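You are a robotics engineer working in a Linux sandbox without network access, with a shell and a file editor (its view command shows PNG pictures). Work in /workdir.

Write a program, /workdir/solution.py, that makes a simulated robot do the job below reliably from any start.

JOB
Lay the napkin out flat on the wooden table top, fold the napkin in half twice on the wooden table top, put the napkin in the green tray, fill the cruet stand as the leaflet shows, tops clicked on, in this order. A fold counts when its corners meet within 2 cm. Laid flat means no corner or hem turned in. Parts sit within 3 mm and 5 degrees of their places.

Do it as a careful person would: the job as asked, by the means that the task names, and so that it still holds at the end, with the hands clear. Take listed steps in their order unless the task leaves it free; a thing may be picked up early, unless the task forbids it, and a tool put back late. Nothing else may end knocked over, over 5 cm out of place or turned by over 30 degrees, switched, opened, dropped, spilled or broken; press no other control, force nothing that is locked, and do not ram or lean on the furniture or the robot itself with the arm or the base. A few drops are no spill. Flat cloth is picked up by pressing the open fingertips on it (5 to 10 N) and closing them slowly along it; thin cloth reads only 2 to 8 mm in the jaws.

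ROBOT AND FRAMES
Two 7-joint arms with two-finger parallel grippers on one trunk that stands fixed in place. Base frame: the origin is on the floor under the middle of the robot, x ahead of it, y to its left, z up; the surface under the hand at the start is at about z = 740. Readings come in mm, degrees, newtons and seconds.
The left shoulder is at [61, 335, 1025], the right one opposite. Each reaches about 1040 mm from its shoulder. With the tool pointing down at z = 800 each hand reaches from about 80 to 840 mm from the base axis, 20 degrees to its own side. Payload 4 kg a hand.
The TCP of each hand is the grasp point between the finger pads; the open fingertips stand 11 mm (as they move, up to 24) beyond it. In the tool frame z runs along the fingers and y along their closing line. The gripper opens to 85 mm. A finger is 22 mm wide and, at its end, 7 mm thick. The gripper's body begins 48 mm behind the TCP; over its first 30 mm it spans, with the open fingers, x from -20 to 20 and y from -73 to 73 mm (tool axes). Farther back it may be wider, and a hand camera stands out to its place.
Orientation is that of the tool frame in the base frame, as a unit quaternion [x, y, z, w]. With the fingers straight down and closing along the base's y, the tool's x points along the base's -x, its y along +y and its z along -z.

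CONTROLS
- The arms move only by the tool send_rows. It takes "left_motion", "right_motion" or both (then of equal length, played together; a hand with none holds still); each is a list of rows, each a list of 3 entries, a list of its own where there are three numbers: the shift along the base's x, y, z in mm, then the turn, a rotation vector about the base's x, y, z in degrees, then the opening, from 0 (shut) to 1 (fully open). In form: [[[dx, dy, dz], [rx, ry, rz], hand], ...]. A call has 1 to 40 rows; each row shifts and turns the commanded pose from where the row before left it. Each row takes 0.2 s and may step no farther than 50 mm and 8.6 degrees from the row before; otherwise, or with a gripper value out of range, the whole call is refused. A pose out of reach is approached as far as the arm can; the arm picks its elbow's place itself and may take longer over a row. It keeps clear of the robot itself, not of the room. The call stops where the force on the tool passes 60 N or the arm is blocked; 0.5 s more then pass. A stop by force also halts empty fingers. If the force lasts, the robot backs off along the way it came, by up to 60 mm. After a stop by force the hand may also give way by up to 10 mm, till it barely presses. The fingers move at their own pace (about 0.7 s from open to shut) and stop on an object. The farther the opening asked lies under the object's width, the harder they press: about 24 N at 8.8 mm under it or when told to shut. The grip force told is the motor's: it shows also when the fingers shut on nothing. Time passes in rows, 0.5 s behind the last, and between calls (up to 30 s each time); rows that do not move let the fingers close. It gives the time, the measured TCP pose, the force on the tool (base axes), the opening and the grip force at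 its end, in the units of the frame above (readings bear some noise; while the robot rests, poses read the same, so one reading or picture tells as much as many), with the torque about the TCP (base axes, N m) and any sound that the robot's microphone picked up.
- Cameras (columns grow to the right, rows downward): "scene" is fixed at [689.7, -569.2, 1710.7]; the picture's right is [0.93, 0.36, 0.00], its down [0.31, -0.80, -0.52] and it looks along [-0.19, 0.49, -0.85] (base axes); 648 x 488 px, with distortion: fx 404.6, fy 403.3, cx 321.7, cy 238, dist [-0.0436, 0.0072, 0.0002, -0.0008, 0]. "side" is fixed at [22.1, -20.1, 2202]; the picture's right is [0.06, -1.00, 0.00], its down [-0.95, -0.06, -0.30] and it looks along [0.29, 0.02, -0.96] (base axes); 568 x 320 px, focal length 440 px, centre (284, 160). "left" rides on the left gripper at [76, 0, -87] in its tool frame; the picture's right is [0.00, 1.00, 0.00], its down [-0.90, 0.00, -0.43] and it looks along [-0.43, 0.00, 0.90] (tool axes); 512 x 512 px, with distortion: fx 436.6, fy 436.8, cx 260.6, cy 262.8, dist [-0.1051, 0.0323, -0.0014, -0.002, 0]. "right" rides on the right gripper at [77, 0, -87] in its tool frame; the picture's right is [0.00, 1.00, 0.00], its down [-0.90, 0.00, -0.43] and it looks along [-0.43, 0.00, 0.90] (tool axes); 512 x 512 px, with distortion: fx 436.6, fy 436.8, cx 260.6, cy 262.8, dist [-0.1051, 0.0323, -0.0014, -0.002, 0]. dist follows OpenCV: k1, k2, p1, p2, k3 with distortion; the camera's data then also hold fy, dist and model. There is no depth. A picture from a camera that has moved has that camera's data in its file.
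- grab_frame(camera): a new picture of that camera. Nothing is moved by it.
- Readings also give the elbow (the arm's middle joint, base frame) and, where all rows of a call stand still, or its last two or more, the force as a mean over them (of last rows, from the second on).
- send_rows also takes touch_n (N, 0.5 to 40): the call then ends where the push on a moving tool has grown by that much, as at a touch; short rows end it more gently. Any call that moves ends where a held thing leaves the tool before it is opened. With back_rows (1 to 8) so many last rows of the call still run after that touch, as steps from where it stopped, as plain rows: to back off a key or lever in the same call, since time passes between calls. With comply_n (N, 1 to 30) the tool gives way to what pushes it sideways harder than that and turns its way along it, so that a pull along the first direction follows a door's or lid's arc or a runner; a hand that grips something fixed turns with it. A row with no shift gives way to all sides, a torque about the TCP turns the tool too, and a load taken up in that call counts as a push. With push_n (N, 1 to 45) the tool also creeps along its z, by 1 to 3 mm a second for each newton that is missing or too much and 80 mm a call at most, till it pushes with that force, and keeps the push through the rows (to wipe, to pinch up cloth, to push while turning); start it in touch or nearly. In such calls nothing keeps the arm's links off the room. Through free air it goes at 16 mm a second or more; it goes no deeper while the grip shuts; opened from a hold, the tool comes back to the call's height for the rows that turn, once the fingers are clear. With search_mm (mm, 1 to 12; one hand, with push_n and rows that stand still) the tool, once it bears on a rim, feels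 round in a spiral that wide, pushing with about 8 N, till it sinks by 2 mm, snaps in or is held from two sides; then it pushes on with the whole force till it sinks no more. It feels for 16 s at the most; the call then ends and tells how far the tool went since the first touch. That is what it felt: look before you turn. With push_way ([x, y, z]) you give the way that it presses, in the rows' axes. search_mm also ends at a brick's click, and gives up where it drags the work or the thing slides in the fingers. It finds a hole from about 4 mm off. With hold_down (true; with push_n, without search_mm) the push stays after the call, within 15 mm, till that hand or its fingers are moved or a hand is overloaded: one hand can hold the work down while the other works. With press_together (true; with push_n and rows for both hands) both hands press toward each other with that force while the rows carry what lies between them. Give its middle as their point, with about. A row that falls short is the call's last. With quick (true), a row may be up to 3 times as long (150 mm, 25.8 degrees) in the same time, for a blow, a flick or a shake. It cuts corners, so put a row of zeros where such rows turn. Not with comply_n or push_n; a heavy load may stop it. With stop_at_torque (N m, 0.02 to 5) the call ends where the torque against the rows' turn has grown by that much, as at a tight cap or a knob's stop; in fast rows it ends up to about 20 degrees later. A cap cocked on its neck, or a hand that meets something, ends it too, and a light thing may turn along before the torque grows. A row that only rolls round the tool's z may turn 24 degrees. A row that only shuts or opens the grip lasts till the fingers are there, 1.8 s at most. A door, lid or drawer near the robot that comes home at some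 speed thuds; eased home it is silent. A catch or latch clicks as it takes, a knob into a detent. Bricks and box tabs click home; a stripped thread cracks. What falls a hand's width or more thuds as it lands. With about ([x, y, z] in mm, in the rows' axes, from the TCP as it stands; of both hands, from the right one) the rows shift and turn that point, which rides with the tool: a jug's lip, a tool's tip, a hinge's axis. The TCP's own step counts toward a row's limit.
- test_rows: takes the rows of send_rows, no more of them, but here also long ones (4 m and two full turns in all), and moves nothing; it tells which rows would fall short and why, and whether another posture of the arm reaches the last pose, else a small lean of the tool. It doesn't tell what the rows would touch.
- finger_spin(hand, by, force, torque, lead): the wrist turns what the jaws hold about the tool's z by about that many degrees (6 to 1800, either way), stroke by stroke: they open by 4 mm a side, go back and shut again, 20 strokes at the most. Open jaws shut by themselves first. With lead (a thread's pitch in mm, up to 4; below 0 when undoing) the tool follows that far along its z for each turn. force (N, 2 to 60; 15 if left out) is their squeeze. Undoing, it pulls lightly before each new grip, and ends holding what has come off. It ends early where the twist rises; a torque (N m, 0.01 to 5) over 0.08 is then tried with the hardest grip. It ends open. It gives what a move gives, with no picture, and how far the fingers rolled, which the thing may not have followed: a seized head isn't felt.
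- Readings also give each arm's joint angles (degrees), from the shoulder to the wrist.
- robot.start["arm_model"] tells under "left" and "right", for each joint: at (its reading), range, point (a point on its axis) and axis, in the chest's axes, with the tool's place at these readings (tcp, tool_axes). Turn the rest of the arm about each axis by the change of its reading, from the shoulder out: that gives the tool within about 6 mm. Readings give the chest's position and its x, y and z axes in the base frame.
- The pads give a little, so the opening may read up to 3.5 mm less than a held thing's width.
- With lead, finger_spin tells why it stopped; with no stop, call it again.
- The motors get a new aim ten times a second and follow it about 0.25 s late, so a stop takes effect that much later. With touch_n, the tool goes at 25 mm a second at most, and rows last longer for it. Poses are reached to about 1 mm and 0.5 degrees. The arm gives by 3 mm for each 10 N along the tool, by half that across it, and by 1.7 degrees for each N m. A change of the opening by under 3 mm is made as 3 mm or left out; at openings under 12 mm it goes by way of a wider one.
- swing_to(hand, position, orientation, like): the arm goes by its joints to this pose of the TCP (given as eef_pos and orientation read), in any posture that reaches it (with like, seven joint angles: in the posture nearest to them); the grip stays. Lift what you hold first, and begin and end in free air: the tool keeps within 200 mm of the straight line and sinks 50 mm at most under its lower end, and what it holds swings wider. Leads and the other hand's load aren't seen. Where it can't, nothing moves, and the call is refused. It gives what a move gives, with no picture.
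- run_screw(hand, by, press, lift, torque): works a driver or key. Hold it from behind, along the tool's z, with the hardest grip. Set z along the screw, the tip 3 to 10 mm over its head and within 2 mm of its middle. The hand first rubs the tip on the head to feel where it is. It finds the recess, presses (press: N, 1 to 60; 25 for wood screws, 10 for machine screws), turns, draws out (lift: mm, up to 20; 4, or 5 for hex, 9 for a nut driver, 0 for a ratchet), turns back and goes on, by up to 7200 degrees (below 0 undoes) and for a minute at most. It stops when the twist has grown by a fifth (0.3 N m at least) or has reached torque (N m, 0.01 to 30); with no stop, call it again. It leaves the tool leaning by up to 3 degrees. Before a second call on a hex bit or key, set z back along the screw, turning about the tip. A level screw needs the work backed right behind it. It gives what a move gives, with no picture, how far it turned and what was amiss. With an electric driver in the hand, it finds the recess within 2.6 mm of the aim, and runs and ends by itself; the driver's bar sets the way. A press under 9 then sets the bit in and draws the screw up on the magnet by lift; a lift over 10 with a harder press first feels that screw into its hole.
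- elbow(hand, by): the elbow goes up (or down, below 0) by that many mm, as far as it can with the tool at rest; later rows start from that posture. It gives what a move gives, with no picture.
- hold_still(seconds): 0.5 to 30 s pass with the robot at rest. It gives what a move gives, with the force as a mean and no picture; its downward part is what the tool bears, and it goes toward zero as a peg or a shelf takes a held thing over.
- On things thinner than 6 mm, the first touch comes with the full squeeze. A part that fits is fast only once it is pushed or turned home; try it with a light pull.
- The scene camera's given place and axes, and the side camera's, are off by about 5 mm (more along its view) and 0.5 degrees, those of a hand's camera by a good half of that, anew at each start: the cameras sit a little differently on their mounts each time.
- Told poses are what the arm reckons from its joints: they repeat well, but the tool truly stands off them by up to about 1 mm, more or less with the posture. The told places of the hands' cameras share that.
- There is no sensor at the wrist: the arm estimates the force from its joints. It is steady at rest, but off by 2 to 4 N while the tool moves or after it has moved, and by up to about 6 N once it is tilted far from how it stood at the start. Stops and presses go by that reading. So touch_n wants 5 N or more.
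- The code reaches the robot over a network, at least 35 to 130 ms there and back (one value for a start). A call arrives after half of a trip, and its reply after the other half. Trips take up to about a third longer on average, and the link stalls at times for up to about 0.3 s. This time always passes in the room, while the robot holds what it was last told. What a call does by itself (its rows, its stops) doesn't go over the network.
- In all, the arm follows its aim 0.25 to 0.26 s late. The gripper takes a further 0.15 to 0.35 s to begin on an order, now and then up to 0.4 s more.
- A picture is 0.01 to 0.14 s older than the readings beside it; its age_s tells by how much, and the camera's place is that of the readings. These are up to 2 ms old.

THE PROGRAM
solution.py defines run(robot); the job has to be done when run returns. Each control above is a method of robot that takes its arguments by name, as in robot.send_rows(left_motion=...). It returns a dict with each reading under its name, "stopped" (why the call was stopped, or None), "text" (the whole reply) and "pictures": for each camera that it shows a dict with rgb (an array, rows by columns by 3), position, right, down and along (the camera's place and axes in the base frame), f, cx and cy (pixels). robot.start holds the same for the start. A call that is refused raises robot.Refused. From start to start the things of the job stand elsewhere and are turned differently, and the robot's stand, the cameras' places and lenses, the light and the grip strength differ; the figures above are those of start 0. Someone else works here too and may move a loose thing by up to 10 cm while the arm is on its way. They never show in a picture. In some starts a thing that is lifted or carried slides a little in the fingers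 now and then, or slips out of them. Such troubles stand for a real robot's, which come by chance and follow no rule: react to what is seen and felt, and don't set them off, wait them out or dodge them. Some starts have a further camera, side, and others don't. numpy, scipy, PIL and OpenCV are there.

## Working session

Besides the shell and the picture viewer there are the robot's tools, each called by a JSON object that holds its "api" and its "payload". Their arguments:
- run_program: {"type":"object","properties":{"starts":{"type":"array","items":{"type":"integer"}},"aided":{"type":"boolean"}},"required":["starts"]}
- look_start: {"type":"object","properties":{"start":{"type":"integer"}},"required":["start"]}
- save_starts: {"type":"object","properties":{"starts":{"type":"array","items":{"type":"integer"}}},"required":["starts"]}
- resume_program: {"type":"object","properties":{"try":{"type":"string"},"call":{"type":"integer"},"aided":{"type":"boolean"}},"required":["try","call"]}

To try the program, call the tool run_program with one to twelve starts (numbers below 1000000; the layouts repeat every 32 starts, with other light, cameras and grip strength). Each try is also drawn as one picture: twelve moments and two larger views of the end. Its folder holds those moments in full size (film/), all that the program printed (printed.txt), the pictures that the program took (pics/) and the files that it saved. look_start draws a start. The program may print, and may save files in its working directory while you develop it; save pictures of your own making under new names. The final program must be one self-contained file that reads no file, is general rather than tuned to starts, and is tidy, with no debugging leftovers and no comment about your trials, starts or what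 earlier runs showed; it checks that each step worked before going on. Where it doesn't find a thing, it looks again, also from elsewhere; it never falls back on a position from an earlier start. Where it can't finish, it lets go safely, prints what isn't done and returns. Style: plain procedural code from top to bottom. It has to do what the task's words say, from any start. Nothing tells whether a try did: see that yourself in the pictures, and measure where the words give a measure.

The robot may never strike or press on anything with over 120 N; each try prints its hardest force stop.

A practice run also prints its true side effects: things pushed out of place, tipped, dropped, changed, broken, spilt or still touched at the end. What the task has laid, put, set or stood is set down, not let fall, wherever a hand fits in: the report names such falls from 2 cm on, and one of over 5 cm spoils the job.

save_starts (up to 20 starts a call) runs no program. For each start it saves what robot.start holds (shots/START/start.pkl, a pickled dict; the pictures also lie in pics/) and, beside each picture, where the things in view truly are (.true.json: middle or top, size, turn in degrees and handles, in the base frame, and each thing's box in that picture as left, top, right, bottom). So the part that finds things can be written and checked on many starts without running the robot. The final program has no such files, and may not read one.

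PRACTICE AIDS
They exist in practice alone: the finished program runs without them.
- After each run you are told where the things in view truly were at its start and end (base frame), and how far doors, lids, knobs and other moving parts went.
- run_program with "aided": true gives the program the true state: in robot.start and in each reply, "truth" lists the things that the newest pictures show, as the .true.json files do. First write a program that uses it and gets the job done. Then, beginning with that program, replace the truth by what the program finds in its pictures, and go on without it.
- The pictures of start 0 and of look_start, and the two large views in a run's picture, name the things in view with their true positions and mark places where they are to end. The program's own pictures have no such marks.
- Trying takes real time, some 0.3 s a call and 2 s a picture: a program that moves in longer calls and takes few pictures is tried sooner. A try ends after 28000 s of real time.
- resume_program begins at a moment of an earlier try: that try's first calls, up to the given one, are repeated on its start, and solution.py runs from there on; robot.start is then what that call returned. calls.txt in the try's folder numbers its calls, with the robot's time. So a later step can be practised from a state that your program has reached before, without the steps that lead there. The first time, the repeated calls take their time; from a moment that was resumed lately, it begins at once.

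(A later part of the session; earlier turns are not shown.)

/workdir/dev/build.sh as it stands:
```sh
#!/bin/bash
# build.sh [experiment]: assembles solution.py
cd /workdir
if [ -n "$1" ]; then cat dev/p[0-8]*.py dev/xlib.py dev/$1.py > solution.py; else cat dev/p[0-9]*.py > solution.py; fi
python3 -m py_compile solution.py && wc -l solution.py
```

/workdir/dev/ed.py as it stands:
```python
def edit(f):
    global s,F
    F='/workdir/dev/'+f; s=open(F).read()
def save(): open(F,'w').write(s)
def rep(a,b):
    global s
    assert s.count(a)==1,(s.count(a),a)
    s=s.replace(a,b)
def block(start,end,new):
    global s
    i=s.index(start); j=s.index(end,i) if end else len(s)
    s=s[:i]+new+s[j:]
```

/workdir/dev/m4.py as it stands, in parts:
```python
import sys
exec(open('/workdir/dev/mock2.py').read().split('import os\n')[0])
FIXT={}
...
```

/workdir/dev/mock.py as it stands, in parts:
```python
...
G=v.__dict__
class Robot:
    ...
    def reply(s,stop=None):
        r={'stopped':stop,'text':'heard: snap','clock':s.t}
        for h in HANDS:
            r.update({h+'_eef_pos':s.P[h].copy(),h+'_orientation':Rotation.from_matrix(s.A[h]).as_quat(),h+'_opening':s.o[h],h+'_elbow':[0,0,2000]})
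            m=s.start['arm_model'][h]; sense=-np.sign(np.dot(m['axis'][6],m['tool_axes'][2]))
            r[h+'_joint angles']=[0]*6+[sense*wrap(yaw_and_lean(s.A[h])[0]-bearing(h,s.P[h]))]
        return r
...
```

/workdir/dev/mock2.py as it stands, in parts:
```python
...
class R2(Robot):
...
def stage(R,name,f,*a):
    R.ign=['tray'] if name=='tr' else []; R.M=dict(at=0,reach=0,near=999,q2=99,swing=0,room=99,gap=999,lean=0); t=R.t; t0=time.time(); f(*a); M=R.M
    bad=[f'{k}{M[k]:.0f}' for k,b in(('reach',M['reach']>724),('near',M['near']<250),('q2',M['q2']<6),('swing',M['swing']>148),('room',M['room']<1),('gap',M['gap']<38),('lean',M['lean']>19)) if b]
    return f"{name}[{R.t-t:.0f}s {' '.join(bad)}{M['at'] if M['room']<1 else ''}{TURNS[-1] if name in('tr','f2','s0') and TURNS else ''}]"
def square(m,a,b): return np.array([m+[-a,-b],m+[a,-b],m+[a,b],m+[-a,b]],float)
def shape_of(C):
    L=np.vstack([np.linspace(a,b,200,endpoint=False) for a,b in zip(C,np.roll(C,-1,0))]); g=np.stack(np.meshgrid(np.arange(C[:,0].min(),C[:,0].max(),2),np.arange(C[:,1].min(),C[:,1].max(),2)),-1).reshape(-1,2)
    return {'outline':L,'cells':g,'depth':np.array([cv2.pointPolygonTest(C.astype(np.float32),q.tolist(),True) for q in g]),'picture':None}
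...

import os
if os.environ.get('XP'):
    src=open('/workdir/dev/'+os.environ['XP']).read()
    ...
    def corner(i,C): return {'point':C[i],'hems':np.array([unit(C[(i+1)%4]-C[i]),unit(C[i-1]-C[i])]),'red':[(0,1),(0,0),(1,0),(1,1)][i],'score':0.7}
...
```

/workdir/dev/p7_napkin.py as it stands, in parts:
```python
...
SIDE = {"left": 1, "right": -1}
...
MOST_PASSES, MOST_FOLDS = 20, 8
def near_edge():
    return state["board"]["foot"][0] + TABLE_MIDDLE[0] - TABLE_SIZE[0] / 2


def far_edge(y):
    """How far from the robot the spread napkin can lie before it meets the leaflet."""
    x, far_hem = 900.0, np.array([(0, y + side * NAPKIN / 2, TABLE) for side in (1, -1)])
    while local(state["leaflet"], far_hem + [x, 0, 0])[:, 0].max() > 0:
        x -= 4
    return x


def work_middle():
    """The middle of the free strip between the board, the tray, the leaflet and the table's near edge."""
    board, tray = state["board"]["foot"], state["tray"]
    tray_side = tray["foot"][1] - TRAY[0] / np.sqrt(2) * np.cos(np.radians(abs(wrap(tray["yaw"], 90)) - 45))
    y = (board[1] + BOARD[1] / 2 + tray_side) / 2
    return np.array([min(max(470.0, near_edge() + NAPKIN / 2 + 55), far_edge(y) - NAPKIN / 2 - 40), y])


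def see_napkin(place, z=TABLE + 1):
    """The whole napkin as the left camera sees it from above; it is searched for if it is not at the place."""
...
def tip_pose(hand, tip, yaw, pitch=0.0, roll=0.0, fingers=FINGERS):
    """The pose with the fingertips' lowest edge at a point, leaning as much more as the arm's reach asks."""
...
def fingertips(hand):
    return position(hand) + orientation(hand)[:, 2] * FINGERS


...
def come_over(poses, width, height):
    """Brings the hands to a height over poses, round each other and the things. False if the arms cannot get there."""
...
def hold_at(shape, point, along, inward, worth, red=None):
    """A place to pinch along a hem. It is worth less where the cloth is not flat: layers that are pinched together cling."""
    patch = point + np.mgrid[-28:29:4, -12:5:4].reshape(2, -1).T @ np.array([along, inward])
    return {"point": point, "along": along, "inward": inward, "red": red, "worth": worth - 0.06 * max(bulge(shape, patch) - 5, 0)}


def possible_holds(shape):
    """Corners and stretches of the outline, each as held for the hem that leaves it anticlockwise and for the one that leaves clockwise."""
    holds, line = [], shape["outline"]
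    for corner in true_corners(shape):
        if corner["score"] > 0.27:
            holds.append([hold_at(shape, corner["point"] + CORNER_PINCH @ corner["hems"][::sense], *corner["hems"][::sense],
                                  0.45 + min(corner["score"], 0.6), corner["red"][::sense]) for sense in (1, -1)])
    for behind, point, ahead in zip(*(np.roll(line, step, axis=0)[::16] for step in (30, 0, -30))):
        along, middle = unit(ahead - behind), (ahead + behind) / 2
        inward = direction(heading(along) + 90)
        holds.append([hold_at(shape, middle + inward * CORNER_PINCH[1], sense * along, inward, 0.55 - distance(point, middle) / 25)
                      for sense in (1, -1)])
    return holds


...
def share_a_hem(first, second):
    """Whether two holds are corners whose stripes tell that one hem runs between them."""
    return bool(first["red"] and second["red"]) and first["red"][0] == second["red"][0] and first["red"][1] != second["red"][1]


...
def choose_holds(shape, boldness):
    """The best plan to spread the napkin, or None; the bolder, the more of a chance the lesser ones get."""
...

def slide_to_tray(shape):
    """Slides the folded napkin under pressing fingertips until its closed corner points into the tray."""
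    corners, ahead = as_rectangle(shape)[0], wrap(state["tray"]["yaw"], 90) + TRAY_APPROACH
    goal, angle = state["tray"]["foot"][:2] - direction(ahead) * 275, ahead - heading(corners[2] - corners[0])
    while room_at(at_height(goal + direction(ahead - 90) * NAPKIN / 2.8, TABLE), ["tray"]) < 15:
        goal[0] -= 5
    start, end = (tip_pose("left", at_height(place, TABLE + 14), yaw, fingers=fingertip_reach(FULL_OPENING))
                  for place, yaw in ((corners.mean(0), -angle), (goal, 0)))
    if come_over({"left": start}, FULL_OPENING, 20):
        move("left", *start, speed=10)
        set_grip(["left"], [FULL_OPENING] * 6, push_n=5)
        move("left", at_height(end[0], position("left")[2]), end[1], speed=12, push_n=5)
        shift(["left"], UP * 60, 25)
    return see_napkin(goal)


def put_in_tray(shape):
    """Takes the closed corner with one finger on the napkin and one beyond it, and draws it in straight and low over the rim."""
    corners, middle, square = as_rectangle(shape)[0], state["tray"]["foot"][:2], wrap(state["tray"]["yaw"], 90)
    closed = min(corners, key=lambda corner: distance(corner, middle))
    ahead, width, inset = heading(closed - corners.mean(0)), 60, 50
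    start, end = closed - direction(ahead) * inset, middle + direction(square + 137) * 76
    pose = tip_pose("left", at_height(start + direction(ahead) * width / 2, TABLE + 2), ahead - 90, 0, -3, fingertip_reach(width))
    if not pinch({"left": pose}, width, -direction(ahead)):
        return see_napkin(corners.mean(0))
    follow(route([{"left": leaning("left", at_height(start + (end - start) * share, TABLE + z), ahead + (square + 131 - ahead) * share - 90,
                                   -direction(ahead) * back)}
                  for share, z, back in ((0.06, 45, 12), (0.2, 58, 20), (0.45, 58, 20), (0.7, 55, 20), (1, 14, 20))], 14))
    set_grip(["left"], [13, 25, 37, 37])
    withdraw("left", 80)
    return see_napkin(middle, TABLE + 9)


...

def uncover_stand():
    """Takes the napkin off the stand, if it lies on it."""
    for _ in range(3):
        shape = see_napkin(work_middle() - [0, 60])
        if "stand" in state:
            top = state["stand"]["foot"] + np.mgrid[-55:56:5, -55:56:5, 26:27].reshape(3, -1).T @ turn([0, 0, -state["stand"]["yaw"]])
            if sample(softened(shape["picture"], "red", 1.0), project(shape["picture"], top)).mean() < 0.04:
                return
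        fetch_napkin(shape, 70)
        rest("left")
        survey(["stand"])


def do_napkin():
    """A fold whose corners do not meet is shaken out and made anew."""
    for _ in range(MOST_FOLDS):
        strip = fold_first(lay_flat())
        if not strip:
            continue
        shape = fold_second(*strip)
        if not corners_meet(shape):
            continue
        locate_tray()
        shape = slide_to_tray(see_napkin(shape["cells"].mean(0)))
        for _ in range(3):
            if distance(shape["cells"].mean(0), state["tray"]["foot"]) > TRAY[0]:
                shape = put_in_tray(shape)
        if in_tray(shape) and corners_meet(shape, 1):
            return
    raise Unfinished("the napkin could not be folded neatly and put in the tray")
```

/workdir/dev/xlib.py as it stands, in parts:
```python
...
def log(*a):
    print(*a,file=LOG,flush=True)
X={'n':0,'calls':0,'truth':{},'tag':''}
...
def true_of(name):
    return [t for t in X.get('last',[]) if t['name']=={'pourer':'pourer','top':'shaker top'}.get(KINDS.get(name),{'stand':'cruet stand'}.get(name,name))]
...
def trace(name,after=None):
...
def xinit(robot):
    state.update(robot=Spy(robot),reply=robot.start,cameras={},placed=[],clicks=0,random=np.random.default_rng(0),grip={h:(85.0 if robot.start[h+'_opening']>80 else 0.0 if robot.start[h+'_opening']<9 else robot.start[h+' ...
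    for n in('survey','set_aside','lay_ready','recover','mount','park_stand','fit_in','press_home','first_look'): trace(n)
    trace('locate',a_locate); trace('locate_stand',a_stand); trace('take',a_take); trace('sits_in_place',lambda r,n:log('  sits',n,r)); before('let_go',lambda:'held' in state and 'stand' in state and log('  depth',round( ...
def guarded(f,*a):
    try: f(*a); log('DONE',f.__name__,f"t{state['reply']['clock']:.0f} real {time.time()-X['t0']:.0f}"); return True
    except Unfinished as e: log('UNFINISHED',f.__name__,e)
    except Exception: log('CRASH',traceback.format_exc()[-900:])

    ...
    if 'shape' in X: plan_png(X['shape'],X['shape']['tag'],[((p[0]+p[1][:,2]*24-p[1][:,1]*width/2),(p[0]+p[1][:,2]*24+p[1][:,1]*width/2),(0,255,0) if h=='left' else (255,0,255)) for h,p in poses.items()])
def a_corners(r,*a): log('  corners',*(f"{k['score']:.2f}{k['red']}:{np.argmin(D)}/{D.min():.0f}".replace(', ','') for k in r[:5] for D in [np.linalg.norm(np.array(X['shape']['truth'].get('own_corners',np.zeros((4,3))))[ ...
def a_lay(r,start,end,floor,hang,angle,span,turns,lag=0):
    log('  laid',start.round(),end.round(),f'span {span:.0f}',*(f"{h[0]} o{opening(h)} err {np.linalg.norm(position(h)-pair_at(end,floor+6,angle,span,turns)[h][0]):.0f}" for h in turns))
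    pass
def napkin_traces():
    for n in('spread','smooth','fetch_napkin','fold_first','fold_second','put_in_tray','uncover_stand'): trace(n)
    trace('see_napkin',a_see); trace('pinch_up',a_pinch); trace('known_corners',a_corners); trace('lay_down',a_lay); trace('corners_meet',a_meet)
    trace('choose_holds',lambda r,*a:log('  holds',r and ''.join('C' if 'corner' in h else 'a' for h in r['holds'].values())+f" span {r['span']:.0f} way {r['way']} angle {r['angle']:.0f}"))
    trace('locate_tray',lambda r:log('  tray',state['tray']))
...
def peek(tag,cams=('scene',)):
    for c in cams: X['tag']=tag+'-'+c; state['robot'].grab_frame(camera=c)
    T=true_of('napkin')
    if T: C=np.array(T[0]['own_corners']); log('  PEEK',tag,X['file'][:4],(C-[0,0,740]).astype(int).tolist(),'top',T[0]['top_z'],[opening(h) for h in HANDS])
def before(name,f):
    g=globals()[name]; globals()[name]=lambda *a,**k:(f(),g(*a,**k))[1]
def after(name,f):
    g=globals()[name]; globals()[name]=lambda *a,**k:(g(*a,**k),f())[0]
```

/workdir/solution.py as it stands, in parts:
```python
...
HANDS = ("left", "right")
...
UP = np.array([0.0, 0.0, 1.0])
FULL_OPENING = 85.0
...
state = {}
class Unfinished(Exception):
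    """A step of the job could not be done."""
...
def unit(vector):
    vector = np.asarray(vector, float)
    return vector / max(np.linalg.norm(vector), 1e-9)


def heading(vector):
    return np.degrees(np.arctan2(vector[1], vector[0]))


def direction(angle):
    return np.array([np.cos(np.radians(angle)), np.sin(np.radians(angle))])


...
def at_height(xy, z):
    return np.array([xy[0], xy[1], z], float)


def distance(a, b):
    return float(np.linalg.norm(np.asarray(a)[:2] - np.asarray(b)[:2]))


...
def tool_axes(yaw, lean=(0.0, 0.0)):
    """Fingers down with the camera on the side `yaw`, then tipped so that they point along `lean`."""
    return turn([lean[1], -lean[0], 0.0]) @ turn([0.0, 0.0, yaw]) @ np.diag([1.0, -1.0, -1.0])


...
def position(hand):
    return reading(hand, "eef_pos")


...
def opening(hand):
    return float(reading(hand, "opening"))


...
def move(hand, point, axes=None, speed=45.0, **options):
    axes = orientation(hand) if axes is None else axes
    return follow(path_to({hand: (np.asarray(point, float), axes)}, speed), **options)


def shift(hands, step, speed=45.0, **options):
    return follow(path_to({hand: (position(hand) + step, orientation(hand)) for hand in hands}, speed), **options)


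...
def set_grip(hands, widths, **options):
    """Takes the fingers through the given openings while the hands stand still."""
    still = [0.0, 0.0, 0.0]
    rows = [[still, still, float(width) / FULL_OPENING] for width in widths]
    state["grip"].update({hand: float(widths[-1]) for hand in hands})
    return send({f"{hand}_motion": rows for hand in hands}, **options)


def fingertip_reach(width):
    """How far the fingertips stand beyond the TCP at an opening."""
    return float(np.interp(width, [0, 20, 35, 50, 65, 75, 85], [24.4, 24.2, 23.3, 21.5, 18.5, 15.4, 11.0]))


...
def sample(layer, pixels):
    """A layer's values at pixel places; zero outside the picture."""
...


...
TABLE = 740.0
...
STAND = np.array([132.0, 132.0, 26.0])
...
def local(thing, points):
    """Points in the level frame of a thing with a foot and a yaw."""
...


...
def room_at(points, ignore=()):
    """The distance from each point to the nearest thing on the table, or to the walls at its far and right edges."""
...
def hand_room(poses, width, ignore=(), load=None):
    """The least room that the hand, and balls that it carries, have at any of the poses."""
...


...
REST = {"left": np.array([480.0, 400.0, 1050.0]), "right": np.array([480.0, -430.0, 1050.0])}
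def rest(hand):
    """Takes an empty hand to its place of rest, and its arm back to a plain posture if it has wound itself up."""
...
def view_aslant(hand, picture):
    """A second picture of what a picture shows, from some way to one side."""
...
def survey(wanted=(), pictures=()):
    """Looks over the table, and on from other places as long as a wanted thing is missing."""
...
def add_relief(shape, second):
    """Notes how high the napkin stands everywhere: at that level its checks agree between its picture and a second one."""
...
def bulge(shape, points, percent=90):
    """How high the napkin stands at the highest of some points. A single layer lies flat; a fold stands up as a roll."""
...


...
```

```bash
cd /workdir; cat > /tmp/e.py <<'EOF'
exec(open('/workdir/dev/ed.py').read())
edit('p7_napkin.py')
rep('np.mgrid[-28:29:4, -12:5:4]','np.mgrid[-30:31:4, -13:-2:5]')
rep('worth - 0.06 * max(bulge(shape, patch) - 5, 0)','worth - 0.09 * max(bulge(shape, patch) - 4, 0)')
rep('0.45 + min(corner["score"], 0.6)','0.75 + min(corner["score"], 0.6) / 2')
block('''    start, end = (tip_pose("left", at_height(place, TABLE + 14)''','def put_in_tray','''    slide_pressed(corners.mean(0), goal, -angle, FULL_OPENING)
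    return see_napkin(goal)


''')
rep('''def slide_to_tray(shape):
    """Slides the folded napkin under pressing fingertips until its closed corner points into the tray."""''','''def slide_pressed(place, goal, yaw, width):
    """Slides cloth along the table under the left hand's pressing fingertips, which turn from a yaw to none."""
    start, end = (tip_pose("left", at_height(xy, TABLE + 14), angle, fingers=fingertip_reach(width)) for xy, angle in ((place, yaw), (goal, 0)))
    if come_over({"left": start}, width, 30):
        move("left", *start, speed=10)
        set_grip(["left"], [width] * 6, push_n=5)
        move("left", at_height(end[0], position("left")[2]), end[1], speed=12, push_n=5)
        shift(["left"], UP * 60, 25)


def slide_to_tray(shape):
    """Slides the folded napkin until its closed corner points into the tray."""''')
block('def uncover_stand():','def do_napkin','''def uncover_stand():
    """Draws the napkin off the stand, if it lies on it, by a flat place far from it."""
    for _ in range(4):
        shape = see_napkin(work_middle() - [0, 60])
        cells = np.c_[shape["cells"], np.zeros(len(shape["cells"]))]
        if "stand" in state and (np.abs(local(state["stand"], cells)[:, :2]).max(1) < STAND[0] / 2).sum() < 120:
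            return
        add_relief(shape, view_aslant("left", shape["picture"]))
        stand = state.get("stand", state["board"])["foot"][:2]
        hold = max((hold for pair in possible_holds(shape) for hold in pair),
                   key=lambda hold: hold["worth"] + distance(hold["point"], stand) / 300 + min(room_at(at_height(hold["point"], TABLE)), 45) / 30)
        goals = hold["point"] + np.outer(np.arange(10, 120, 10), unit(hold["point"] - stand))
        free = np.cumprod([hand_room([tip_pose("left", at_height(goal, TABLE), 0)], 14, ["stand"]) > 12 for goal in goals])
        slide_pressed(hold["point"], goals[max(free.sum() - 1, 0)], 0, 14)
        if "stand" not in state:
            rest("left")
            survey()
    rest("left")
    survey(["stand"])


''')
save()
edit('xlib.py')
rep("def a_lay(r,start,end,floor,hang,angle,span,turns,lag=0):","def a_lay(r,start,end,floor,hang,angle,span,turns):")
block("def a_corners(","def a_lay",'''def a_corners(r,shape):
    C=np.array(X['shape']['truth'].get('own_corners',np.zeros((4,3))))[:,:2]
    log('  corners',*(f"{a['worth']:.2f}/{b['worth']:.2f}{a['red']}:{np.argmin(D)}@{D.min():.0f}".replace(', ','') for a,b in r if a['red'] and max(a['worth'],b['worth'])>0 for D in [np.linalg.norm(C-(a['point']-37*a['along']-15*a['inward']),axis=1)]),'hems',sum(not a['red'] and a['worth']>0.2 for a,b in r))
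def a_relief(r,s,p):
    o=np.arange(-200,200,1.0); mid=(s['outline'].min(0)+s['outline'].max(0))/2; P=np.stack(np.meshgrid(mid[0]-o,mid[1]-o,indexing='ij'),-1)
    im=cv2.applyColorMap(np.clip((sample(s['relief'],(P-s['origin'])[...,::-1]/2)+2)*10,0,255).astype(np.uint8),cv2.COLORMAP_TURBO)
    M=np.zeros((400,400),np.uint8); cv2.fillPoly(M,[np.round((mid-s['outline']+200)[:,::-1]).astype(np.int32)],1); im[M==0]=0; cv2.imwrite('h'+s['file'][1:],im)
def tips(tag,cams=('scene',)):
    for c in cams: X['tag']=tag+'-'+c; state['robot'].grab_frame(camera=c)
    if not true_of('napkin'): return log('  TIP',tag,'unseen')
    C=np.array(true_of('napkin')[0]['own_corners']); out=[]
    for h in HANDS:
        t=fingertips(h); k=int(np.argmin(np.linalg.norm(C-t,axis=1))); d=C[k]-t
        out.append(f"{h[0]}{k} out {d[1]*SIDE[h]:.0f} x {d[0]:.0f} z{C[k][2]-740:.0f} o{opening(h)} |")
    log('  TIP',tag,X['file'][:4],*out)
''')
rep("trace('known_corners',a_corners)","trace('possible_holds',a_corners); trace('add_relief',a_relief)")
rep("""'C' if 'corner' in h else 'a' for h in r['holds'].values())+f" span""","""'C' if h['red'] else 'a' for h in r['holds'].values())+f" span""")
rep("""angle {r['angle']:.0f}"))""","""angle {r['angle']:.0f} final {share_a_hem(*r['holds'].values())} worth {[round(h['worth'],2) for h in r['holds'].values()]}"))""")
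rep("'put_in_tray','uncover_stand'","'put_in_tray','uncover_stand','slide_pressed'")
save()
EOF
python3 /tmp/e.py; cat > dev/x10.py <<'EOF'
def run(robot):
    xinit(robot); napkin_traces(); globals().update(MOST_FOLDS=1)
    f=choose_holds
    def capped(*a):
        if state['reply']['clock']>CAP: raise Unfinished('time cap')
        return f(*a)
    globals()['choose_holds']=capped
    before('comb_out',lambda:tips('pre',('left','right'))); after('comb_out',lambda:tips('combed',('left','right')))
    before('fold_second',lambda:peek('strip',('right',))); after('take_loose_corners',lambda:peek('taken',('right',)))
    if guarded(first_look) and guarded(clear_work_area): guarded(do_napkin)
CAP=330
EOF
dev/build.sh x10; python3 -c "import ast;ast.parse(open('/workdir/solution.py').read())"; cat > dev/m5.py <<'EOF'
import sys
exec(open('/workdir/dev/mock2.py').read().split('import os\n')[0])
def flat(C):
    s=shape_of(C); s['relief']=np.zeros((251,251),np.float32); s['origin']=s['cells'].mean(0)-250; return s
for n in (map(int,sys.argv[1:]) if len(sys.argv)>1 else range(32)):
    R=R2(n); state.clear(); state.update(robot=R,reply=R.start,grip={h:85. for h in HANDS},cameras={},placed=[],clicks=0,random=np.random.default_rng(0))
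    for k in('board','tray','leaflet'): state[k]=R.T[k]
    for h in HANDS: R.P[h]=REST[h].copy(); R.A[h]=tool_axes(0)
    state['reply']=R.reply(); m=work_middle(); out=[]; C=square(m,156,156); s=flat(C)
    for pair in ((1,2),(3,0),(2,3),(0,1)):
        reds={pair[0]:(1,1),pair[1]:(0,1)}
        G['true_corners']=lambda sh:[{'point':C[i],'hems':direction(heading(C[(i+1)%4]-C[i])+np.array([0,90])).T,'red':reds[i],'score':.7} for i in pair]
        stage(R,'',see,m); p=choose_holds(s,0)
        out.append(stage(R,f"{pair[0]}{pair[1]}{'+-'[p['way']<0]}{'' if share_a_hem(*p['holds'].values()) else 'X'}",spread,p))
    stage(R,'',see,m); out.append(stage(R,'fe',fetch_napkin,s))
    print(n,m,near_edge(),far_edge(m[1]),*out,flush=True)
EOF
timeout 560 python3 dev/m5.py 0 1 2 5 8 10 14 21 24 27
```

```text
2177 solution.py
0 [470.  15.] 235.0 700.0 12+[30s ] 30-[30s ] 23+[32s ] 01+[31s ] fe[23s ]
1 [428. -41.] 185.0 624.0 12+[29s ] 30-[29s ] 23+[30s ] 01+[30s ] fe[22s ]
2 [ 464. -100.] 185.0 660.0 12+[30s ] 30-[29s ] 23+[31s ] 01+[31s gap16] fe[26s q26]
5 [470. -22.] 235.0 672.0 12+[30s ] 30-[30s ] 23+[32s ] 01+[31s ] fe[23s ]
8 [496. -31.] 285.0 716.0 12+[30s ] 30-[30s ] 23+[32s ] 01+[32s gap34] fe[24s ]
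10 [440. -55.] 185.0 636.0 12+[29s ] 30-[29s ] 23+[30s ] 01+[30s ] fe[23s ]
14 [470. -76.] 235.0 676.0 12+[30s ] 30-[29s ] 23+[31s ] 01+[31s gap21] fe[26s q26]
21 [496.  -8.] 285.0 724.0 12+[30s ] 30-[30s ] 23+[32s ] 01+[31s ] fe[24s ]
24 [ 546. -115.] 335.0 776.0 12+[30s ] 30-[30s ] 23+[32s ] 01-[31s ] fe[26s ]
27 [ 428. -116.] 185.0 624.0 12+[29s ] 30-[29s ] 23+[30s ] 01+[30s gap20] fe[25s q24]
```

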